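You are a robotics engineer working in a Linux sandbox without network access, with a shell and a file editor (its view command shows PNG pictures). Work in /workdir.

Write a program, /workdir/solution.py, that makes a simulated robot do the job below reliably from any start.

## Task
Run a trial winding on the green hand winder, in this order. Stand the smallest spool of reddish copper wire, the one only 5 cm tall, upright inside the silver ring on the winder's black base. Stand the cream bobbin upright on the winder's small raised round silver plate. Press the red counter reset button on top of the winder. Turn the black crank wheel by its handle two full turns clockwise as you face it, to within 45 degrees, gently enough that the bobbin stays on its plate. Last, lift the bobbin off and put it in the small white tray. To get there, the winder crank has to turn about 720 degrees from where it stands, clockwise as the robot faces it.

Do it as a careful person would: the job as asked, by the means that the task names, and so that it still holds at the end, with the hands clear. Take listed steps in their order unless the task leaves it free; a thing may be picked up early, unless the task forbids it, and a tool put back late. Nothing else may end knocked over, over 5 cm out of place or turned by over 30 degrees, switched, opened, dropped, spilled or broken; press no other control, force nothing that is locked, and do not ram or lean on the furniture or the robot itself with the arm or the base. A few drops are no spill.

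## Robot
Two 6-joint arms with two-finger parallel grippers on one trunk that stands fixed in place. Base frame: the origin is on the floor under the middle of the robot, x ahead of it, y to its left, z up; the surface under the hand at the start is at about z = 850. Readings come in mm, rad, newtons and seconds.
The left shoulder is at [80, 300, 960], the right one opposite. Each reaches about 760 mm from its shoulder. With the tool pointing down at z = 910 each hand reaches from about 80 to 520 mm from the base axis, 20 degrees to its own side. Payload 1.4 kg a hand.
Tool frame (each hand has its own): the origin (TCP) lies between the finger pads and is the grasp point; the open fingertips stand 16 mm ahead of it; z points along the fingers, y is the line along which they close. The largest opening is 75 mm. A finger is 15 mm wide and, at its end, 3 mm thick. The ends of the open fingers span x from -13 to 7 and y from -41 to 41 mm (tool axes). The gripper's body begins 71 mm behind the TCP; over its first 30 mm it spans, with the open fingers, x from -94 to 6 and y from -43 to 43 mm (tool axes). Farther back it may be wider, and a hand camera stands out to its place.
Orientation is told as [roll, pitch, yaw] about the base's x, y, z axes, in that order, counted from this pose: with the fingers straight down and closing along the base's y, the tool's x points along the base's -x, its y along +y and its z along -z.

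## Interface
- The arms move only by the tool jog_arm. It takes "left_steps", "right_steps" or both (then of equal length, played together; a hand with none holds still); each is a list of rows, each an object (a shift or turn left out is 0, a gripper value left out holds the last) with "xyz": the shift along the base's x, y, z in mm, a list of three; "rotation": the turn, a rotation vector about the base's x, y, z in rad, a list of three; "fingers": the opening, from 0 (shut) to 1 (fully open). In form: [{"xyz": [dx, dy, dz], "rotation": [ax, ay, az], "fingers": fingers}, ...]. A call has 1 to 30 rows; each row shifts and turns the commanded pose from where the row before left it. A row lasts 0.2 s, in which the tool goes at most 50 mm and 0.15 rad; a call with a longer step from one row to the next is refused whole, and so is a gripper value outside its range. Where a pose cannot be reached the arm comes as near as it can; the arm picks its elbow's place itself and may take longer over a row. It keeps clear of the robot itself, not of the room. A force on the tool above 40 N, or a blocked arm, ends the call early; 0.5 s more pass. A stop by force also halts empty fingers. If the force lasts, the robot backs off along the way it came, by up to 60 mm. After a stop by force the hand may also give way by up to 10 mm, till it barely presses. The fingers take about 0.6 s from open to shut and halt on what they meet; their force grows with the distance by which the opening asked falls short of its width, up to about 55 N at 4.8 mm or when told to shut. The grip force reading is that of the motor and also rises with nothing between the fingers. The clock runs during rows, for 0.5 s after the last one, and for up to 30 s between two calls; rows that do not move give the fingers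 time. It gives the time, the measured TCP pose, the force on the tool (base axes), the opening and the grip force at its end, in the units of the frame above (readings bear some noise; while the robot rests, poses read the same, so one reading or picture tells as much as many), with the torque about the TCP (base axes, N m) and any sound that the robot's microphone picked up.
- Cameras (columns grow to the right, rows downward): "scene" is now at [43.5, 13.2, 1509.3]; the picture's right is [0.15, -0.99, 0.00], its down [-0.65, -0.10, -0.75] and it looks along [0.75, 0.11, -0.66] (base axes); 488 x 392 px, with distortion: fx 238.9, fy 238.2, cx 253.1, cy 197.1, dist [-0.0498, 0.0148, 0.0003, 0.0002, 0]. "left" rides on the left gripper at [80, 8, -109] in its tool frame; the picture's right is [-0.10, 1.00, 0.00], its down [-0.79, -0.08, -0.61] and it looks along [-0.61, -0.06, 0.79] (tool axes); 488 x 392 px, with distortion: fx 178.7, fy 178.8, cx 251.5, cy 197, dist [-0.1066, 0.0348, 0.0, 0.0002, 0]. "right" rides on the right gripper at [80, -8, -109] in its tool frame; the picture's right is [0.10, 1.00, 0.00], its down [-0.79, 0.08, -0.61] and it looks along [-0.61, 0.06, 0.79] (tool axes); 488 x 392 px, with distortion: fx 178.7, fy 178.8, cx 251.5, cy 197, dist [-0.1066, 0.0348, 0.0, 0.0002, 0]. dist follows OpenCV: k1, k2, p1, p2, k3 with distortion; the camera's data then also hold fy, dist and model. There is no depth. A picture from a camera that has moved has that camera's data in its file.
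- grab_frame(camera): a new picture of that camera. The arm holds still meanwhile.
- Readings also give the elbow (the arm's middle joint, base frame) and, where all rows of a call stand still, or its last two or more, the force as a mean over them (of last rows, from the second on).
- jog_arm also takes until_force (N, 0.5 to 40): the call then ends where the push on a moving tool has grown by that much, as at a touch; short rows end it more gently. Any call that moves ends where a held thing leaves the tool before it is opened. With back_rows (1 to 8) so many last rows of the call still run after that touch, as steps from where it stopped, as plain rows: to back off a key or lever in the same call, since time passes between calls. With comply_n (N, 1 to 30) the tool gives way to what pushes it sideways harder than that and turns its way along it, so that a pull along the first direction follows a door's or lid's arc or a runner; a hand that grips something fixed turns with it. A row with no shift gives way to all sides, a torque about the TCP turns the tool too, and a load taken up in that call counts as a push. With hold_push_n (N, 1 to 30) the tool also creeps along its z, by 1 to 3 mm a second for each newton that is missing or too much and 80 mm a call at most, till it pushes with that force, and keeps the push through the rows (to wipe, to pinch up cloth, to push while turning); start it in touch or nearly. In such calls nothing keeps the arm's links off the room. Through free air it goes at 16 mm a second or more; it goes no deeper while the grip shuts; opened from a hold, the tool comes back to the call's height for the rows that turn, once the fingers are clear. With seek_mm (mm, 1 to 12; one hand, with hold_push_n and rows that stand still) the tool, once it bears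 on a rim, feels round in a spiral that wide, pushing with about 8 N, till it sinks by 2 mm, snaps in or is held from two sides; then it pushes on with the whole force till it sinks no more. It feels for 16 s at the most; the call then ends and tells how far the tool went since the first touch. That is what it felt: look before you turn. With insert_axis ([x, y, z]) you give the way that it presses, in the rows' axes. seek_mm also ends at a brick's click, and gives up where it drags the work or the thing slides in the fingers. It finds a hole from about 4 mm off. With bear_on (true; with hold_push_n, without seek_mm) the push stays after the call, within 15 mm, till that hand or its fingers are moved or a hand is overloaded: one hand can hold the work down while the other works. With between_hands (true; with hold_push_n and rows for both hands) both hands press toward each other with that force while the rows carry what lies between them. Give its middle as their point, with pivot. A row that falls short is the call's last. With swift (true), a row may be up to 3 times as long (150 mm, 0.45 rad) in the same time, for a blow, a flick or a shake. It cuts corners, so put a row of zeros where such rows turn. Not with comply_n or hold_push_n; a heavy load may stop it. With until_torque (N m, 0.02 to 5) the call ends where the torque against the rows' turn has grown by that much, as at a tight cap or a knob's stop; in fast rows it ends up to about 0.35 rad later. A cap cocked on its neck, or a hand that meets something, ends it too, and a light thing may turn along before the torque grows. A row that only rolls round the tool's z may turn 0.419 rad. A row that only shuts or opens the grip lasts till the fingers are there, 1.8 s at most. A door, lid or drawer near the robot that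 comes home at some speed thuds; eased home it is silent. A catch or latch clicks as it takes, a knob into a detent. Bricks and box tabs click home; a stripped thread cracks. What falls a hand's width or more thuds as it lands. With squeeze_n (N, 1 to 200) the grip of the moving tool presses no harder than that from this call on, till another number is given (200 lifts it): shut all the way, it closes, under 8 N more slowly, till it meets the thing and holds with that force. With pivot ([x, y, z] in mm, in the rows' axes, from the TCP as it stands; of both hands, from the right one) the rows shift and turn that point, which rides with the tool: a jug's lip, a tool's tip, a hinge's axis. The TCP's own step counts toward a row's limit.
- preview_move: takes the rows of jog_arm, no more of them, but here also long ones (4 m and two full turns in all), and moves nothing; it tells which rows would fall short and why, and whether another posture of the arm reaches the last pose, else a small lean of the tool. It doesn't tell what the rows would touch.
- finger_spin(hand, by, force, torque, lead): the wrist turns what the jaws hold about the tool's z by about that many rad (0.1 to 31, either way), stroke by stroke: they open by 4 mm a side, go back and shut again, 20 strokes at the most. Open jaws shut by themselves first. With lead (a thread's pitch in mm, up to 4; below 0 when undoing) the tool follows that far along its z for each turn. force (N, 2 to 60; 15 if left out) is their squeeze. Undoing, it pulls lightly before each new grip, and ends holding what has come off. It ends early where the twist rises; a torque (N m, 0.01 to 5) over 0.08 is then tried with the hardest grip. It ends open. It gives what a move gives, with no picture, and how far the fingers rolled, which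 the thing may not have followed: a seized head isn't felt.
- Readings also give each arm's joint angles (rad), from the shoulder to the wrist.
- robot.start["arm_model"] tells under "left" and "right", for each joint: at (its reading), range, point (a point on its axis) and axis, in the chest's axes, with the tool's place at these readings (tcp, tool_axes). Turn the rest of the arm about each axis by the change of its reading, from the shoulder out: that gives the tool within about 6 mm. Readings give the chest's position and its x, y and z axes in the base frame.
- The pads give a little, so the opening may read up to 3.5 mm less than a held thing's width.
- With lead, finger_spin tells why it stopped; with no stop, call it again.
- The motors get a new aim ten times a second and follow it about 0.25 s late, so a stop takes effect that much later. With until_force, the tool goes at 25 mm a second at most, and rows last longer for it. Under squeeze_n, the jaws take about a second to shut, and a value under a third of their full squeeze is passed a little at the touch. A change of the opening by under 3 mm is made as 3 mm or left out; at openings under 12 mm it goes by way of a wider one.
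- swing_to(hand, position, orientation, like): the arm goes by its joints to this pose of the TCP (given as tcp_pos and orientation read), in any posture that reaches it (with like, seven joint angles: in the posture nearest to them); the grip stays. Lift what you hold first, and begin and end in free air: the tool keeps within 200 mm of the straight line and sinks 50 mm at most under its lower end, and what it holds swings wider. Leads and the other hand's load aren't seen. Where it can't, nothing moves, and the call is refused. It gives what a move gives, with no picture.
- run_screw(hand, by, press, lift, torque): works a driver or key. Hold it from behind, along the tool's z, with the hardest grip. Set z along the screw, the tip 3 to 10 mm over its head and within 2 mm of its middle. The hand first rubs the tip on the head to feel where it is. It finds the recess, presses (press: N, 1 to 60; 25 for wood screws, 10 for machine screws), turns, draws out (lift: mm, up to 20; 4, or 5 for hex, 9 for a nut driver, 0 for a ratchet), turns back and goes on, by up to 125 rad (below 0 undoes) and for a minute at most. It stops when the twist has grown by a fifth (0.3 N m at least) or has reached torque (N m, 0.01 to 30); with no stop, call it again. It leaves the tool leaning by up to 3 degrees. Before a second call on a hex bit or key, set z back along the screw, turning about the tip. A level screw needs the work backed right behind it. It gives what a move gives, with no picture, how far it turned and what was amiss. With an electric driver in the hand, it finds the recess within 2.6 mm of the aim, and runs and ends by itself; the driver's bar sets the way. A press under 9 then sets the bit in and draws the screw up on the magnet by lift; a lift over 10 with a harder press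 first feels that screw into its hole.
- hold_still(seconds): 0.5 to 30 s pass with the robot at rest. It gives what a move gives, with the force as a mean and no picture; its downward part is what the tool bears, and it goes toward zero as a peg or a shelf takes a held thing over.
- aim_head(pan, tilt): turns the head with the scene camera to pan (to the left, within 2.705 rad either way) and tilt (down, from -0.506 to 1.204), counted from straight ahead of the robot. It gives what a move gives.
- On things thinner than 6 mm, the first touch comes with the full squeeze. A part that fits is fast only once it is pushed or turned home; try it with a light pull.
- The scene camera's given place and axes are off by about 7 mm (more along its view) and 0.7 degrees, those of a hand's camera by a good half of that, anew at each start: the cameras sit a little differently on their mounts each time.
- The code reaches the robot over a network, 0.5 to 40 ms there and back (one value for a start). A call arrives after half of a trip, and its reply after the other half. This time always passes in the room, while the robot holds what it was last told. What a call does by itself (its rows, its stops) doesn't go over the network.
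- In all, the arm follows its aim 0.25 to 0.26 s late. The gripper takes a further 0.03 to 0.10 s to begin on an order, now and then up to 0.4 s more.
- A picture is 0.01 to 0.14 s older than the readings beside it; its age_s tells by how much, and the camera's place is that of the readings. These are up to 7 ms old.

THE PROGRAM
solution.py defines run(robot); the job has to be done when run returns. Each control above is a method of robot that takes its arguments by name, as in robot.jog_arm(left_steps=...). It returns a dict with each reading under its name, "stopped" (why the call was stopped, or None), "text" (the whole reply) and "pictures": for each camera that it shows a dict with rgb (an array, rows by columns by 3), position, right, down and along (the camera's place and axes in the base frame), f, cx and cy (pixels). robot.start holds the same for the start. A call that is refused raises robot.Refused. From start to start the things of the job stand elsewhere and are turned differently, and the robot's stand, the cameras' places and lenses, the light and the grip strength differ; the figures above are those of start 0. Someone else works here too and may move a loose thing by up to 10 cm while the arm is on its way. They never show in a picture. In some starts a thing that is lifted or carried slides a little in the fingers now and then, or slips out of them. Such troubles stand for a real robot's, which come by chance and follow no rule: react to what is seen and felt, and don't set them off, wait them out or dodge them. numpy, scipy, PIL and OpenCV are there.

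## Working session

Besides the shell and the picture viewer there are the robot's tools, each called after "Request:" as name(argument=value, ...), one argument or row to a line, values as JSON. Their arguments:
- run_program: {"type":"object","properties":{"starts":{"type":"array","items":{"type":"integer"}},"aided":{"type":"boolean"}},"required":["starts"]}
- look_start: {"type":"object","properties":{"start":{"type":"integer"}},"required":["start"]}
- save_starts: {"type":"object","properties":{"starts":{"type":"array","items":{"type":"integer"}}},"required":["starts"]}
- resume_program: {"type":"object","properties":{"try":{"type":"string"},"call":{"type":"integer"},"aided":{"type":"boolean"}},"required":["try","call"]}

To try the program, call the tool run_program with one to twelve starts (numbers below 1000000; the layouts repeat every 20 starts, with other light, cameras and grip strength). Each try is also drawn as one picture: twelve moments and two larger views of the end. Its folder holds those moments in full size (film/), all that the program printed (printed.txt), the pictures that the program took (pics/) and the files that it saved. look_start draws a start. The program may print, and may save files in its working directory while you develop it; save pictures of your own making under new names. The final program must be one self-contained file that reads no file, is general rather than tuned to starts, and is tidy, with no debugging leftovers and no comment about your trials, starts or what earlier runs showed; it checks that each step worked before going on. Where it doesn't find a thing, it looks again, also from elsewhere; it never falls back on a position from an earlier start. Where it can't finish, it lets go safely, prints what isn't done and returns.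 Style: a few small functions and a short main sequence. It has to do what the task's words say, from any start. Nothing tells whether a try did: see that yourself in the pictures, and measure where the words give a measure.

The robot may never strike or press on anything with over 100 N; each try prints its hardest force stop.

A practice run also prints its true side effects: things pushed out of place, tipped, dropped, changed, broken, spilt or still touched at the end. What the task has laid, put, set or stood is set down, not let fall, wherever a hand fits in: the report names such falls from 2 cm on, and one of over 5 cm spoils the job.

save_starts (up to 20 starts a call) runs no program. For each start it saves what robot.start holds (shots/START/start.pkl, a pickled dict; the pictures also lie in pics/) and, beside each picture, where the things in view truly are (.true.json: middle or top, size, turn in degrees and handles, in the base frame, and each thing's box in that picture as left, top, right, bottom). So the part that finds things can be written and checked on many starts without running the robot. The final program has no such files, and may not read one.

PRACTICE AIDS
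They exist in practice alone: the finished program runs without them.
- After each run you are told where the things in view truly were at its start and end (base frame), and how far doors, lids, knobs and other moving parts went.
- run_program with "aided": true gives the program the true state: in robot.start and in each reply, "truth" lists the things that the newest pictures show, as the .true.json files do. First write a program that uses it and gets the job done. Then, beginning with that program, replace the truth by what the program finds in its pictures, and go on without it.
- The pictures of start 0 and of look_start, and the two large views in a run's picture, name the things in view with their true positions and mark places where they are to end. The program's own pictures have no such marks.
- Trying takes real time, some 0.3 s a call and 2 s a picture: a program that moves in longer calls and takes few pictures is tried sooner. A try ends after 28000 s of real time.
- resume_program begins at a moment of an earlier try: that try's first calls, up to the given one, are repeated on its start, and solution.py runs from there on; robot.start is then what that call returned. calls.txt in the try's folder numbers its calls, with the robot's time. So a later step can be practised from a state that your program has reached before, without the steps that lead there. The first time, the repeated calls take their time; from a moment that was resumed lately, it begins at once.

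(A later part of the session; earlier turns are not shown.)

Request:
run_program(
  starts=[0,1],
  aided=true,
)

```text
start 0: the program crashed; ended at 106 s after 81 calls; force stops 0; side effects: none; picture: runs/012_start0/film.png
truly, at the start (base frame, mm): copper wire spool middle [556.0, -139.0, 875.0], turned -79.0 degrees; spool stand top [740.0, -235.0, 862.0], turned -90.0 degrees; coil bobbin middle [526.0, -12.0, 872.0], turned -2.0 degrees; winder plate top [730.0, -70.0, 912.0], turned -90.0 degrees; winder crank middle [622.0, 94.0, 945.0], turned to 0.0 degrees (shut 0.0, open 360.0); counting tray middle [423.0, -143.0, 867.0], turned 88.0 degrees; winding card middle [510.0, 410.0, 850.0], its own corners [[400.0, 476.0, 850.0], [410.0, 329.0, 850.0], [620.0, 344.0, 850.0], [610.0, 491.0, 850.0]], 100% lying open; damp stator middle [550.0, -643.0, 886.0], turned -90.0 degrees; winding spindle middle [730.0, -70.0, 908.0], turned to 0.0 degrees (shut 0.0, open 360.0)
truly, at the end (base frame, mm): copper wire spool middle [737.0, -232.0, 887.0], turned -76.0 degrees; spool stand top [740.0, -235.0, 862.0], turned -90.0 degrees; coil bobbin middle [733.0, -70.0, 934.0], turned -34.0 degrees; winder plate top [730.0, -70.0, 912.0], turned -90.0 degrees; winder crank middle [622.0, 94.0, 945.0], turned to 0.0 degrees (shut 0.0, open 360.0); counting tray middle [423.0, -143.0, 867.0], turned 88.0 degrees; winding spindle middle [730.0, -70.0, 908.0], turned to 0.0 degrees (shut 0.0, open 360.0); winding card middle [510.0, 410.0, 850.0], its own corners [[400.0, 476.0, 850.0], [410.0, 329.0, 850.0], [620.0, 344.0, 850.0], [610.0, 491.0, 850.0]], 100% lying open
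truly, parts that move: winder crank turns from 0 (shut) to 360 (open) degrees: 0 at the start, 0 to 0 on the way, 0 at the end; winding spindle turns from 0 (shut) to 360 (open) degrees: 0 at the start, 0 to 0 on the way, 0 at the end; counter reset button slides from 0 (shut) to 4 (open) mm: -0 at the start, -0 to -0 on the way, -0 at the end
Traceback (most recent call last):
  File "solution.py", line 1253, in run
    say('==',f.__name__,a); f(cell,*a); report()
                            ~^^^^^^^^^
  File "solution.py", line 1019, in deliver
    cell.see(arm, name)
    ~~~~~~~~^^^^^^^^^^^
  File "solution.py", line 1232, in new
    r=old(self,*a,**k); return r
  File "solution.py", line 906, in see
    raise Trouble(f"the {name} is not where it was")
<run_path>.Trouble: the bobbin is not where it was

start 1: the program crashed; ended at 98 s after 75 calls; force stops 0; side effects: none; picture: runs/012_start1/film.png
truly, at the start (base frame, mm): copper wire spool middle [523.0, -299.0, 875.0], turned 26.0 degrees; spool stand top [690.0, -285.0, 862.0], turned -90.0 degrees; coil bobbin middle [501.0, -165.0, 872.0], turned 121.0 degrees; winder plate top [680.0, -120.0, 912.0], turned -90.0 degrees; counter reset button middle [650.0, -5.0, 1047.0], slid to -0.0 (shut 0.0, open 4.0); winder crank middle [572.0, 44.0, 945.0], turned to 0.0 degrees (shut 0.0, open 360.0); counting tray middle [349.0, -147.0, 867.0], turned 93.0 degrees; winding card middle [460.0, 360.0, 850.0], its own corners [[350.0, 426.0, 850.0], [360.0, 279.0, 850.0], [570.0, 294.0, 850.0], [560.0, 441.0, 850.0]], 100% lying open; damp stator middle [500.0, -812.0, 886.0], turned -90.0 degrees; bobbins drawer middle [499.0, -800.0, 708.0], slid to 0.0 (shut 0.0, open 390.0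); wedges drawer middle [499.0, -800.0, 573.0], slid to 0.0 (shut 0.0, open 390.0); stator middle [500.0, -962.0, 886.0], turned -90.0 degrees
truly, at the end (base frame, mm): copper wire spool middle [691.0, -283.0, 887.0], turned 28.0 degrees; spool stand top [690.0, -285.0, 862.0], turned -90.0 degrees; coil bobbin middle [679.0, -120.0, 934.0], turned 132.0 degrees; winder plate top [680.0, -120.0, 912.0], turned -90.0 degrees; counter reset button middle [650.0, -5.0, 1047.0], slid to -0.0 (shut 0.0, open 4.0); winder crank middle [572.0, 44.0, 945.0], turned to -0.0 degrees (shut 0.0, open 360.0); counting tray middle [349.0, -147.0, 867.0], turned 93.0 degrees; winding spindle middle [680.0, -120.0, 908.0], turned to -0.0 degrees (shut 0.0, open 360.0); winding card middle [460.0, 360.0, 850.0], its own corners [[350.0, 426.0, 850.0], [360.0, 279.0, 850.0], [570.0, 294.0, 850.0], [560.0, 441.0, 850.0]], 100% lying open
truly, parts that move: counter reset button slides from 0 (shut) to 4 (open) mm: -0 at the start, -0 to -0 on the way, -0 at the end; winder crank turns from 0 (shut) to 360 (open) degrees: 0 at the start, 0 to 0 on the way, -0 at the end; bobbins drawer slides from 0 (shut) to 390 (open) mm: 0 at the start, 0 to 0 on the way, 0 at the end; wedges drawer slides from 0 (shut) to 390 (open) mm: 0 at the start, 0 to 0 on the way, 0 at the end; winding spindle turns from 0 (shut) to 360 (open) degrees: 0 at the start, 0 to 0 on the way, -0 at the end
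Traceback (most recent call last):
  File "solution.py", line 1253, in run
    say('==',f.__name__,a); f(cell,*a); report()
                            ~^^^^^^^^^
  File "solution.py", line 1019, in deliver
    cell.see(arm, name)
    ~~~~~~~~^^^^^^^^^^^
  File "solution.py", line 1232, in new
    r=old(self,*a,**k); return r
  File "solution.py", line 906, in see
    raise Trouble(f"the {name} is not where it was")
<run_path>.Trouble: the bobbin is not where it was
```

```bash
cd /workdir; ls; ls src dev; wc -l src/*; cat runs/012_start0/log.txt | tail -40; cat runs/012_start1/log.txt | tail -40
```

```text
__pycache__
dev
pics
runs
shots
solution.py
src
start0
dev:
P.pkl
a.png
an3.py
an4.py
b.png
ba.py
base.py
build.sh
cal.py
cam.py
dbg.py
e1.py
e2.py
e3.py
e4.py
e5.py
e6.py
e7.py
e8.py
kin.py
lib.py
m0.png
m1.png
m2.png
m3.png
mod0.py
mont.py
refine.py
show.py
t1.py
t2.py
t3.py
t4.py
t5.py
t6.py
t7.py
t8.py
t9.py
tab.py
v1.py
v2.py
v3.py
v4.py
v5.py
v6.py
z.png
zoom.py

src:
10_head.py
20_models.py
30_view.py
40_find.py
50_arm.py
60_plan.py
70_cell.py
75_carry.py
80_winder.py
   45 src/10_head.py
   92 src/20_models.py
  190 src/30_view.py
  113 src/40_find.py
  237 src/50_arm.py
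  118 src/60_plan.py
  122 src/70_cell.py
  104 src/75_carry.py
  148 src/80_winder.py
 1169 total
[16 29s]    locate bobbin True [527.7 -15.1 872. ] lean 0 err [-0.7  0.4 -0. ] tilt 0 (n16)
[16 29s]    locate tray True [ 422.7 -146.1  867.5] lean 0 err [-1.7 -0.4  0.5] tilt 0 (n16)
[18 30s] look right 0.53 tool [ 510.3 -157.7  951.6] [ 5.4 58.  -0.3] corr [ 0.5  0.5 -0.4] [-0.1  0.2 -0.2]
[18 30s]    see spool 0.54 242 shift [-0.8  1.2  0.9] lean 0.9 err [-1.8  0.6  0.9] tilt 0 (n18)
[21 34s] look right 0.50 tool [ 550.2 -141.1  918.6] [ 5.5 58.5 -0.2] corr [-0.1  2.4 -0.6] [ 0.  -0.7 -0. ]
[21 34s]    see spool 0.53 257 shift [-0.   0.6 -2. ] lean 0.7 err [-1.8  1.3 -1.1] tilt 0 (n21)
[24 36s] look right 0.00 tool [ 550.9 -141.4  894.3] [ 5.6 58.2  0. ] corr [-0.1 -0.1 -0.1] [ 0.  0. -0.]
[24 36s]    see spool 0.70 170 shift [-3.1  0.1 -1.2] lean 0.5 err [-4.9  1.4 -2.3] tilt 0 (n24)
[29 41s] look right 0.45 tool [ 536.4 -145.6  892.3] [ 5.4 53.  -1.1] corr [ 0.3  1.2 -0.9] [ 0.2  0.4 -0.2]
[29 41s]    load spool 0.75 122 gap 55.4 top in tool [-4.8 -2.2 -0.9] lean 4.2 err [-7.2 -0.1 -1.7] tilt 3 (n29)
[32 49s] look right 0.64 tool [ 732.1 -240.5  934.1] [ 4.9 58.1  1.2] corr [-0.8 -3.6  0.2] [-0.1  0.4  0.3]
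[32 49s]    load spool 0.58 287 gap 55.4 top in tool [-11.4  -0.3   5.8] lean 2.2 err [ 1.1 -0.3  0.2] tilt 3 (n32)
[36 53s] look right 0.60 tool [ 724.3 -243.5  913. ] [ 4.7 60.3  0. ] corr [-1.2 -3.  -1.9] [ 0.1  0.3 -0.3]
[36 53s]    load spool 0.50 252 gap 55.4 top in tool [-11.9  -0.4   6.1] lean 4.7 err [ 0.6 -0.7  0.9] tilt 5 (n36)
[40 56s] look right 0.61 tool [ 725.4 -241.9  917.5] [ 5.  61.5 -0. ] corr [ 0.2 -0.   0. ] [-0.   0.1  0.1]
[40 56s]    load spool 0.52 260 gap 55.4 top in tool [-11.6  -0.4   5.9] lean 5.7 err [ 0.7 -0.9  0.5] tilt 6 (n40)
[48 65s] look right 0.62 tool [ 710.1 -240.8 1006.7] [ 5.3 70.6 -0.3] corr [1.2 0.6 2.3] [-0.1 -0.7  0.2]
[48 65s]    see spool 0.49 175 shift [-2.   2.7 -0.4] lean 0.3 err [ 1.  -0.3 -0.4] tilt 0 (n48)
[48 65s]    * spool [ 738.7 -237.5  886.6] lean 0 err [ 1.  -0.3 -0.4] tilt 0 (n48)
[48 65s]    * bobbin [528.2 -15.6 872. ] lean 0 err [-0.2 -0.1  0. ] tilt 0 (n48)
[48 65s]    * tray [ 423.6 -146.9  867.6] lean 0 err [-0.8 -1.2  0.6] tilt 0 (n48)
[48 65s] == deliver ('bobbin', 'plate')
[52 74s] head (-0.1, 0.85) True
[52 74s]    locate spool False
[54 76s] look right 0.41 tool [487.1 -42.1 949. ] [43.5 55.1 -0.4] corr [ 1.3 -0.8  1.1] [-0.  -0.2  0.2]
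[54 76s]    see bobbin 0.52 217 shift [ 0.2 -0.  -0.3] lean 0.2 err [ 0.  -0.1 -0.2] tilt 0 (n54)
[57 79s] look right 0.36 tool [525.9 -17.  912.8] [43.  54.8 -0.1] corr [-0.6  1.4  0.2] [-0.3  0.1 -0.6]
[57 79s]    see bobbin 0.53 267 shift [-1.6  1.4  0.2] lean 0.4 err [-1.5  1.3 -0. ] tilt 0 (n57)
[60 82s] look right 0.44 tool [523.  -15.5 891.2] [42.8 55.  -0.3] corr [-0.3  1.   0.3] [-0.2 -0.2 -0.1]
[60 82s]    see bobbin 0.51 112 shift [-1.  -0.1 -0.4] lean 0.7 err [-2.5  1.2 -0.4] tilt 0 (n60)
[64 87s] look right 0.45 tool [520.7 -14.3 912.8] [42.9 54.4  0.2] corr [-1.   1.1 -0.3] [ 0.   0.3 -0.2]
[64 87s]    load bobbin 0.53 267 gap 54.6 top in tool [-2.6  0.3  4.3] lean 1.3 err [-1.6  3.6 -0.1] tilt 1 (n64)
[67 93s] look right 0.61 tool [ 719.6  -80.5 1003.3] [19.3 67.9 -0.3] corr [ 0.2  0.3 -1.3] [-0.1 -0.1  1.1]
[67 93s]    load bobbin 0.58 272 gap 54.6 top in tool [-1.8  0.2  3.2] lean 12.4 err [-1.1  0.3 -0.3] tilt 13 (n67)
[70 96s] look right 0.53 tool [720.3 -82.3 968.7] [18.5 67.  -0.4] corr [ 0.8 -3.6 -1.9] [-0.3  0.4 -0.2]
[70 96s]    load bobbin 0.51 265 gap 54.6 top in tool [-2.4  0.3  4.4] lean 10.8 err [-0.5  0.7  0. ] tilt 12 (n70)
[74 99s] look right 0.52 tool [719.1 -79.6 966.8] [18.6 67.4 -0.1] corr [ 0.  -0.4 -0.5] [-0.1  0.1 -0.1]
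[74 99s]    load bobbin 0.52 277 gap 54.6 top in tool [-2.3  0.3  4.1] lean 11.4 err [-0.8  0.5  0.2] tilt 13 (n74)
[81 106s] look right 0.53 tool [ 691.7  -86.6 1006.2] [19.3 69.   0.6] corr [-0.3 -0.2  1.1] [ 0.5 -0.4  0.3]
[81 106s]    see bobbin 0.20 170 shift None lean 0.4 err [-2.1 -1.1  0.2] tilt 0 (n81)
[16 28s]    locate tray True [ 354.5 -151.9  867.5] lean 0 err [-0.2 -1.   0.5] tilt 0 (n16)
[18 29s] look right 0.49 tool [ 479.2 -297.7  949.5] [-0.3 61.  -0.1] corr [-0.4  6.8 -1.5] [ 0.3  0.  -0.1]
[18 29s]    see spool 0.66 297 shift [-1.8  0.1  0.7] lean 1.6 err [-1.6 -1.   0.7] tilt 0 (n18)
[21 33s] look right 0.47 tool [ 523.9 -300.8  919.8] [-1.1 61.4  0.2] corr [-0.3  2.5  0.2] [ 0.   0.  -0.4]
[21 33s]    see spool 0.57 365 shift [ 1.4  1.2 -1.2] lean 1.3 err [-0.2  0.3 -0.5] tilt 0 (n21)
[24 36s] look right 0.38 tool [ 523.8 -300.7  894.6] [-0.6 61.2  0.5] corr [ 0.4  0.5 -0.8] [ 0.  -0.1 -0.1]
[24 36s]    see spool 0.61 352 shift [ 1.1  0.3 -0.1] lean 1.0 err [ 0.8  0.5 -0.6] tilt 0 (n24)
[28 40s] look right 0.41 tool [ 509.7 -301.2  895.8] [-0.5 56.4  0. ] corr [-0.6 -0.7 -0.8] [-0.2  0.2 -0.1]
[28 40s]    load spool 0.56 342 gap 54.5 top in tool [-5.   0.3  4.9] lean 4.1 err [ 0.8  1.3 -1.2] tilt 3 (n28)
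[31 46s] look right 0.63 tool [ 688.3 -289.7  936.4] [ 0.7 57.8  0.1] corr [ 0.6 -0.8  0.4] [-0.   0.6 -0.2]
[31 46s]    load spool 0.63 275 gap 54.5 top in tool [-5.1  0.7  5. ] lean 2.6 err [ 1.1  0.7 -0.5] tilt 1 (n31)
[34 49s] look right 0.60 tool [ 687.6 -286.2  920.3] [ 1.3 59.4  0.2] corr [-1.   0.5 -0.7] [ 0.   0.4 -0.2]
[34 49s]    load spool 0.62 250 gap 54.5 top in tool [-5.4 -0.3  4.8] lean 0.3 err [ 1.4 -0.7  0. ] tilt 1 (n34)
[36 50s] look right 0.59 tool [ 687.6 -286.2  920.3] [ 1.3 59.4  0.2] corr [-0.   0.1  0. ] [-0. -0. -0.]
[36 50s]    load spool 0.60 250 gap 54.5 top in tool [-5.5 -0.3  4.6] lean 0.6 err [ 1.4 -0.7  0.1] tilt 1 (n36)
[43 58s] look right 0.62 tool [ 679.  -286.1 1001.4] [ 1.5 70.6  0.1] corr [0.7 2.3 0.8] [ 0.2 -0.6  0.3]
[43 58s]    see spool 0.44 200 shift [0.  1.7 0.1] lean 0.6 err [-1.  -0.3  0.1] tilt 0 (n43)
[43 58s]    * spool [ 696.1 -286.1  887.1] lean 1 err [-1.  -0.3  0.1] tilt 0 (n43)
[43 58s]    * bobbin [ 506.4 -168.8  872. ] lean 0 err [-0.3 -0.4 -0. ] tilt 0 (n43)
[43 58s]    * tray [ 354.3 -152.   867.5] lean 0 err [-0.3 -1.2  0.5] tilt 0 (n43)
[43 58s] == deliver ('bobbin', 'plate')
[47 66s] head (-0.1, 0.85) True
[47 66s]    locate spool False
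[47 66s]    locate tray True [ 354.  -151.9  867.5] lean 0 err [-0.7 -1.1  0.5] tilt 0 (n47)
[49 67s] look right 0.42 tool [ 456.1 -186.2  951.5] [ 5.3 55.4 -0.6] corr [-1.5 -5.1  3. ] [-0.7 -0.3  0.3]
[49 67s]    see bobbin 0.57 220 shift [-0.4  1.3  0.4] lean 0.1 err [-0.7  0.9  0.4] tilt 0 (n49)
[52 71s] look right 0.47 tool [ 500.5 -167.6  910.4] [ 4.3 55.2 -0.3] corr [-0.4 -0.  -0.5] [-0.  -0.4 -0.2]
[52 71s]    see bobbin 0.57 235 shift [-1.5  0.1 -0.7] lean 0.4 err [-2.2  1.  -0.3] tilt 0 (n52)
[55 74s] look right 0.62 tool [ 499.5 -166.8  891.8] [ 4.1 54.9 -0.6] corr [-0.4  1.2  1.4] [-0.3 -0.2  0. ]
[55 74s]    see bobbin 0.38 92 shift [2.  0.  0.7] lean 0.7 err [-0.2  1.   0.5] tilt 0 (n55)
[60 79s] look right 0.45 tool [ 502.3 -167.6  912.3] [ 4.5 55.   0.4] corr [ 0.2  0.6 -2.3] [ 0.2 -0.1  0.1]
[60 79s]    load bobbin 0.51 272 gap 54.2 top in tool [-1.1 -0.   1.2] lean 0.5 err [-0.9  1.8 -1. ] tilt 1 (n60)
[63 86s] look right 0.55 tool [ 681.2 -122.1  999.7] [15.8 59.1  1.1] corr [ 1.5 -1.   0.6] [0.5 0.4 0.1]
[63 86s]    load bobbin 0.33 275 gap 54.2 top in tool [-1.5 -0.1  2.1] lean 4.3 err [ 0.5 -0.2  0.4] tilt 4 (n63)
[66 89s] look right 0.53 tool [ 679.7 -123.2  965.7] [15.5 58.3  0.1] corr [ 0.1  0.4 -0.6] [-0.4  0.5 -0.1]
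[66 89s]    load bobbin 0.44 277 gap 54.2 top in tool [-1.6 -0.   2.2] lean 3.5 err [1.  0.4 0.4] tilt 3 (n66)
[68 90s] look right 0.55 tool [ 679.6 -123.1  965.8] [15.4 58.3  0.1] corr [-0.1  0.1  0.1] [-0.  0. -0.]
[68 90s]    load bobbin 0.45 280 gap 54.2 top in tool [-1.6 -0.   2.1] lean 3.5 err [0.8 0.4 0.5] tilt 3 (n68)
[75 98s] look right 0.50 tool [ 652.2 -133.5  999.6] [16.7 61.1 -0.3] corr [-1.5 -0.9  0.7] [ 0.6 -0.2  0.7]
[75 98s]    see bobbin 0.19 152 shift None lean 0.7 err [-3.1 -0.8 -6.9] tilt 0 (n75)
```

```bash
cd /workdir; cat src/10_head.py src/20_models.py src/30_view.py
```

```text
"""Run a trial winding on the green hand winder.

Things are found by fitting the outlines of simple solid models to the pictures. The head camera
gives the layout; a hand's own camera guides each grasp and set-down, because the arms' readings
are a few degrees off. Lengths are in mm, poses are 4 x 4 matrices in the base frame.
"""
import copy
import itertools

import cv2
import numpy as np
from scipy.ndimage import gaussian_filter1d, map_coordinates
from scipy.spatial import ConvexHull
from scipy.spatial.transform import Rotation

X, Y, Z = np.eye(3)
BENCH = 850.0


# ---------------------------------------------------------------- poses

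def pose(place=(0, 0, 0), turn=(0, 0, 0)):
    """The pose with this place and this rotation vector (degrees)."""
    result = np.eye(4)
    result[:3, :3] = Rotation.from_rotvec(np.radians(np.asarray(turn, float))).as_matrix()
    result[:3, 3] = place
    return result


def apply(frame, points):
    return np.asarray(points, float) @ frame[:3, :3].T + frame[:3, 3]


def inverse(frame):
    return np.linalg.inv(frame)


def turn_of(frame):
    return np.degrees(Rotation.from_matrix(frame[:3, :3]).as_rotvec())


def unit(vectors):
    return vectors / np.maximum(np.linalg.norm(vectors, axis=-1, keepdims=True), 1e-9)


# ---------------------------------------------------------------- models

COLOURS = {"wall": (195, 195, 195), "wood": (160, 118, 68), "green": (56, 72, 56),
           "black": (25, 25, 26), "silver": (135, 135, 135), "cream": (168, 160, 136),
           "red": (85, 18, 11), "white": (160, 160, 156), "hidden": (0, 0, 0)}


class Solid:
    """A convex, evenly coloured part, given by its corners."""

    def __init__(self, colour, corners):
        hull = ConvexHull(np.array(corners, float))
        self.colour = list(COLOURS).index(colour)
        self.planes, face = np.unique(hull.equations.round(6) + 0.0, axis=0, return_inverse=True)
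        edges = [(np.delete(hull.simplices[i], k), (face[i], face[j]))
                 for i, row in enumerate(hull.neighbors) for k, j in enumerate(row)
                 if i < j and face[i] != face[j]]
        self.ends = hull.points[np.array([edge[0] for edge in edges])]
        self.faces = np.array([edge[1] for edge in edges])
        self.middle = hull.points.mean(0)

    def outline(self, eye):
        """End points of the edges that bound the part as seen from eye."""
        facing = self.planes[:, :3] @ eye + self.planes[:, 3] > 0
        return self.ends[facing[self.faces[:, 0]] != facing[self.faces[:, 1]]]

    def depth(self, eye, rays):
        """How far each ray from eye goes till it meets the part."""
        slope = rays @ self.planes[:, :3].T
        reach = -(self.planes[:, :3] @ eye + self.planes[:, 3]) / np.where(slope == 0, 1e-12, slope)
        enter = np.where(slope < 0, reach, 0).max(1)
        leave = np.where(slope >= 0, reach, np.inf).min(1)
        return np.where(enter < leave, enter, np.inf)

    def distance(self, points):
        """A lower bound of each point's distance from the part; below 0 inside."""
        return (points @ self.planes[:, :3].T + self.planes[:, 3]).max(-1)


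def box(colour, xs, ys, zs, bevel=0.0):
    """A box; the bevel takes off its upright and upper edges."""
    corners = np.array(list(itertools.product(xs, ys, zs)), float)
    inward = bevel * np.sign(corners.mean(0) - corners)
    inward[:, 2] = np.minimum(inward[:, 2], 0)
    return Solid(colour, np.vstack([corners + inward * (1 - axis) for axis in (X, Y, Z)]))


def rod(colour, start, end, radius, sides=32):
    axis = unit(np.subtract(end, start, dtype=float))
    across = unit(np.cross(axis, Y))
    angles = np.linspace(0, 2 * np.pi, sides, endpoint=False)[:, None]
    circle = radius * (np.cos(angles) * across + np.sin(angles) * np.cross(axis, across))
    return Solid(colour, np.vstack([circle + start, circle + end]))


def disc(colour, radius, low, high, at=(0, 0)):
    return rod(colour, (*at[:2], low), (*at[:2], high), radius)


# The winder's frame lies on the bench under the middle of the housing's front, x to the back.
RING, PLATE, BUTTON = np.array([90, -335, 12.0]), np.array([80, -170, 62.0]), np.array([50, -55, 201.0])
HUB, CRANK_RADIUS, HANDLE_RADIUS = np.array([0, 0, 95.0]), 55.0, 9.0
WINDER = [box("black", (-9, 189), (-419, 99), (0, 12)),
          box("green", (0, 160), (-90, 90), (12, 190), bevel=12),
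          box("green", (35, 127), (-220, -85), (12, 50), bevel=5),
          disc("silver", 38, 53.5, 66, PLATE),
          disc("silver", 64, 23, 24, RING), disc("black", 55, 12, 24.1, RING),
          rod("black", HUB - 29.5 * X, HUB - 18 * X, 67),
          disc("hidden", 6, 12, 135, (150, -245))]
HANDLE = [rod("black", HUB - CRANK_RADIUS * Y - 94 * X, HUB - CRANK_RADIUS * Y - 29 * X, HANDLE_RADIUS, 16)]
BENCH_TOP = [box("wood", (-320, 370), (-1500, 620), (-30, 0))]

# Loose things have their frame in the middle of their underside.
FLANGE_RADIUS, TRAY_FLOOR = 27.5, 8.0
HEIGHTS = {"spool": 50.0, "bobbin": 44.0, "tray": 35.0}
MODELS = {
    "winder": WINDER, "handle": HANDLE, "bench": BENCH_TOP, "button": [disc("red", 7.5, 185, 201, BUTTON)],
    "spool": [disc("black", 27.5, 0, 6), disc("red", 24, 6, 44), disc("black", 27.5, 44, 50)],
    "bobbin": [disc("cream", 27.5, 0, 4), disc("cream", 15, 4, 40), disc("cream", 27.5, 40, 44)],
    "tray": [box("white", (-72, 72), (-57, 57), (0, TRAY_FLOOR))]
    + [box("white", (63 * side, 72 * side), (-57, 57), (0, 35)) for side in (-1, 1)]
    + [box("white", (-72, 72), (48 * side, 57 * side), (0, 35)) for side in (-1, 1)]}


def hand_model(gap):
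    """What a hand hides of its own camera's picture, in the tool frame."""
    finger = [(-14, -2, 19), (11, -2, 19), (-14, 5, 19), (11, 5, 19), (17, -2, -75), (17, 30, -75),
              (17, 30, -55), (-90, -2, -75), (-90, 30, -75)]
    return ([box("hidden", (-97, 20), (-50, 50), (-200, -62))]
            + [Solid("hidden", (np.array(finger) + gap / 2 * Y) * [1, side, 1]) for side in (-1, 1)])


# ---------------------------------------------------------------- pictures

def features(rgb):
    """Brightness and two colour differences."""
    return np.asarray(rgb, np.float32) @ np.array([[1 / 3, 2, 1], [1 / 3, -2, 1], [1 / 3, 0, -2]], np.float32)


def balanced(rgb):
    """The picture with its pale grey areas made neutral and of the wall's brightness."""
    rgb = rgb.astype(np.float32)
    high, low = rgb.max(2), rgb.min(2)
    pale = rgb[(low > 0.72 * high) & (high > 110) & (high < 252)]
    if len(pale) < 500:
        return rgb
    grey = np.median(pale, axis=0)
    gains = 1 + (grey.mean() / grey - 1) * np.clip((255 - low[..., None]) / 30, 0, 1)
    return rgb * gains.astype(np.float32) * np.float32(np.sqrt(COLOURS["wall"][0] / grey.mean()))


class View:
    """A picture with its camera."""

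    def __init__(self, picture):
        self.rgb = balanced(picture["rgb"])
        self.image = cv2.GaussianBlur(features(self.rgb), (0, 0), 0.5)
        left, _, right = np.linalg.svd(np.array([picture[k] for k in ("right", "down", "along")]).T)
        self.pose = pose(picture["position"])
        self.pose[:3, :3] = left @ right
        self.focal = np.array([picture["f"], picture.get("fy", picture["f"])])
        self.centre = np.array([picture["cx"], picture["cy"]])
        self.dist = np.array(picture.get("dist", np.zeros(5)), float)
        self.shades, self.hiding = features(list(COLOURS.values())), []

    @property
    def eye(self):
        return self.pose[:3, 3]

    def project(self, points):
        local = (points - self.eye) @ self.pose[:3, :3]
        flat = local[..., :2] / np.maximum(local[..., 2:], 1.0)
        square = np.minimum((flat ** 2).sum(-1, keepdims=True), 9.0)
        k1, k2, p1, p2, k3 = self.dist
        skew = np.array([p2, p1])
        gain = 1 + square * (k1 + square * (k2 + square * k3)) + 2 * (flat @ skew)[..., None]
        return (flat * gain + square * skew) * self.focal + self.centre

    def rays(self, pixels):
        flat = ((np.asarray(pixels, float) - self.centre) / self.focal).reshape(-1, 1, 2)
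        flat = cv2.undistortPointsIter(flat, np.eye(3), self.dist, None, None, (3, 30, 1e-7))[:, 0]
        return unit(np.c_[flat, np.ones(len(flat))]) @ self.pose[:3, :3].T

    def at_height(self, pixels, height):
        rays = self.rays(pixels)
        return self.eye + rays * ((height - self.eye[2]) / np.minimum(rays[:, 2:], -1e-3))

    def shows(self, pixels, margin=3):
        return ((pixels > margin) & (pixels < np.array(self.rgb.shape[1::-1]) - 1 - margin)).all(-1)

    def sample(self, pixels):
        where = [pixels[..., 1], pixels[..., 0]]
        return np.stack([map_coordinates(self.image[..., c], where, order=1, mode="nearest")
                         for c in range(3)], -1)

    def learn(self, scene):
        """Take the colours of the large surfaces from the picture, and light the small ones like the bench."""
        pixels = np.mgrid[4:self.rgb.shape[1]:10, 4:self.rgb.shape[0]:10].reshape(2, -1).T
        colours, seen = cast(self.eye, self.rays(pixels), scene)[1], self.sample(pixels)
        large = {colour: np.median(seen[colours == colour], axis=0) for colour in range(4)
                 if (colours == colour).sum() > 25}
        self.shades *= np.clip(large.get(1, self.shades[1])[0] / self.shades[1, 0], 0.6, 1.3)
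        for colour, shade in large.items():
            self.shades[colour] = (3 * shade + self.shades[colour]) / 4


def cast(eye, rays, bodies):
    """Distance and colour number of what each ray meets first; bodies are (parts, pose) pairs."""
    nearest, colour = np.full(len(rays), np.inf), np.zeros(len(rays), int)
    for parts, frame in bodies:
        local_eye, local_rays = apply(inverse(frame), eye), rays @ frame[:3, :3]
        for part in parts:
            depth = part.depth(local_eye, local_rays)
            colour[depth < nearest] = part.colour
            nearest = np.minimum(nearest, depth)
    return nearest, colour


def outline(view, bodies, others, spacing=2.5):
    """Points on the visible outlines of bodies, outward steps of one pixel, and the colours on both sides."""
    ends, middles = [], []
    for parts, frame in bodies:
        for part in parts:
            ends.append(apply(frame, part.outline(apply(inverse(frame), view.eye))))
            middles.append(np.tile(apply(frame, part.middle), (len(ends[-1]), 1)))
    ends, middles = np.concatenate(ends), np.concatenate(middles)
    sights = unit(ends - view.eye)
    run = np.r_[0, np.cumsum(np.linalg.norm(sights[:, 0] - sights[:, 1], axis=1) * view.focal[0] + 1e-6)]
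    edge, share = np.divmod(np.interp(np.arange(0.5, run[-1], spacing), run, np.arange(len(run))), 1)
    edge = edge.astype(int)
    along = ends[edge, 1] - ends[edge, 0]
    points = ends[edge, 0] + share[:, None] * along
    distance = np.linalg.norm(points - view.eye, axis=1)
    out = unit(np.cross(points - view.eye, along))
    out *= (np.sign(((points - middles[edge]) * out).sum(1)) * distance / view.focal[0])[:, None]
    scene = bodies + others
    depth, inner = cast(view.eye, unit(points - 0.2 * out - view.eye), scene)
    _, outer = cast(view.eye, unit(points + 1.2 * out - view.eye), scene)
    hidden = list(COLOURS).index("hidden")
    keep = ((depth > distance - 6) & (inner != outer) & (inner != hidden) & (outer != hidden)
            & ((points - view.eye) @ view.pose[:3, 2] > 20) & view.shows(view.project(points)))
    return points[keep], out[keep], view.shades[inner[keep]], view.shades[outer[keep]]


def likeness(step, expected):
    """From 0 to 1: how well a change of colour across an edge matches the expected one."""
    size = np.linalg.norm(expected, axis=-1)
    along = (step * expected).sum(-1) / size
    aligned = np.clip(along / (np.linalg.norm(step, axis=-1) + 6), 0, 1)
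    return aligned ** 2 * np.tanh(np.maximum(along, 0) / (0.3 * size + 8))


def edge_offsets(view, pixels, normals, expected, reach):
    """For each outline point: how far along its normal the picture's edge lies, and how clear it is."""
    offsets = np.arange(-reach - 1, reach + 1.1, 0.5)
    profile = view.sample(pixels[:, None] + offsets[:, None] * normals[:, None])
    step = -5 * gaussian_filter1d(profile, 1.2, axis=1, order=1, mode="nearest")
    strength = (step * unit(expected)[:, None]).sum(-1)
    peak = (strength[:, 1:-1] >= strength[:, :-2]) & (strength[:, 1:-1] > strength[:, 2:])
    merit = peak * likeness(step, expected[:, None])[:, 1:-1] / (1 + (offsets[1:-1] / (reach + 1)) ** 2)
    rows, best = np.arange(len(pixels)), merit.argmax(1) + 1
    before, top, after = (strength[rows, best + k] for k in (-1, 0, 1))
    fine = np.clip(0.5 * (after - before) / np.maximum(2 * top - before - after, 1e-6), -0.5, 0.5)
    return offsets[best] + 0.5 * fine, merit[rows, best - 1]


def freedoms(centre, shift, turn):
    """Ways in which a body may be off, as twists of the likely size: shifts (mm), turns about centre (degrees)."""
    shifts = [np.r_[size * axis, 0, 0, 0] for size, axis in zip(np.broadcast_to(shift, 3), (X, Y, Z))]
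    turns = [np.r_[np.cross(centre, size * axis), size * axis]
             for size, axis in zip(np.radians(np.broadcast_to(turn, 3)), (X, Y, Z))]
    return np.array(shifts + turns)


def twisted(twist):
    """The rigid motion that a twist (shift of the origin, rotation vector in rad) generates."""
    shift, turn = twist[:3], twist[3:]
    return pose(shift + np.cross(turn, shift) / 2 + np.cross(turn, np.cross(turn, shift)) / 6, np.degrees(turn))


def best_shift(view, pixels, normals, expected, reach):
    """The shift of the whole outline in the picture, up to reach pixels, that fits best."""
    span = np.arange(-reach, reach + 1, 2.0)
    shifts = np.array([s for s in itertools.product(span, span) if np.hypot(*s) <= reach + 1])
    few = slice(None, None, 1 + len(pixels) // 150)
    spots = pixels[few] + shifts[:, None]
    step = view.sample(spots - 2 * normals[few]) - view.sample(spots + 2 * normals[few])
    merit = likeness(step, expected[few]).mean(1) * (1 - 0.15 * (shifts ** 2).sum(1) / reach ** 2)
    return shifts[merit.argmax()]


def fit(view, bodies, others, free, search=0, reaches=(7, 5, 4, 3, 2, 2, 1.5)):
    """Move bodies within the freedoms till their outlines lie on the picture's edges.

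    Gives the motion, the share of the outline that was found (0 to 1) and its length in pixels.
    """
    amounts, score, length = np.zeros(len(free)), 0.0, 0.0
    for reach in ((0,) if search else ()) + tuple(reaches):
        motion = twisted(amounts @ free)
        points, out, inner, outer = outline(view, [(parts, motion @ frame) for parts, frame in bodies], others)
        if len(points) < 8:
            return np.eye(4), 0.0, 0.0
        pixels = view.project(points)
        along = unit(view.project(points + 0.2 * np.cross(unit(points - view.eye), out)) - pixels)
        normals = along[:, ::-1] * [1, -1]
        normals *= np.sign(((view.project(points + out) - pixels) * normals).sum(1))[:, None]
        if reach:
            offset, clear = edge_offsets(view, pixels, normals, inner - outer, reach)
        else:
            offset, clear = normals @ best_shift(view, pixels, normals, inner - outer, search), np.ones(len(pixels))
        slope = np.array([((view.project(points + 0.01 * (way[:3] + np.cross(way[3:], points))) - pixels)
                           * normals).sum(1) * 100 for way in free]).T
        change, tolerance = np.zeros(len(free)), 0.35 * (reach or search)
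        for _ in range(4):
            weight = clear / (1 + ((offset - slope @ change) / tolerance) ** 2) / (4 * tolerance ** 2)
            change = np.linalg.solve(slope.T * weight @ slope + np.eye(len(free)), slope.T * weight @ offset - amounts)
        amounts += change
        score = float(np.mean(clear * np.exp(-0.5 * (offset - slope @ change) ** 2)))
        length = 2.5 * len(points)
    return twisted(amounts @ free), score, length
```

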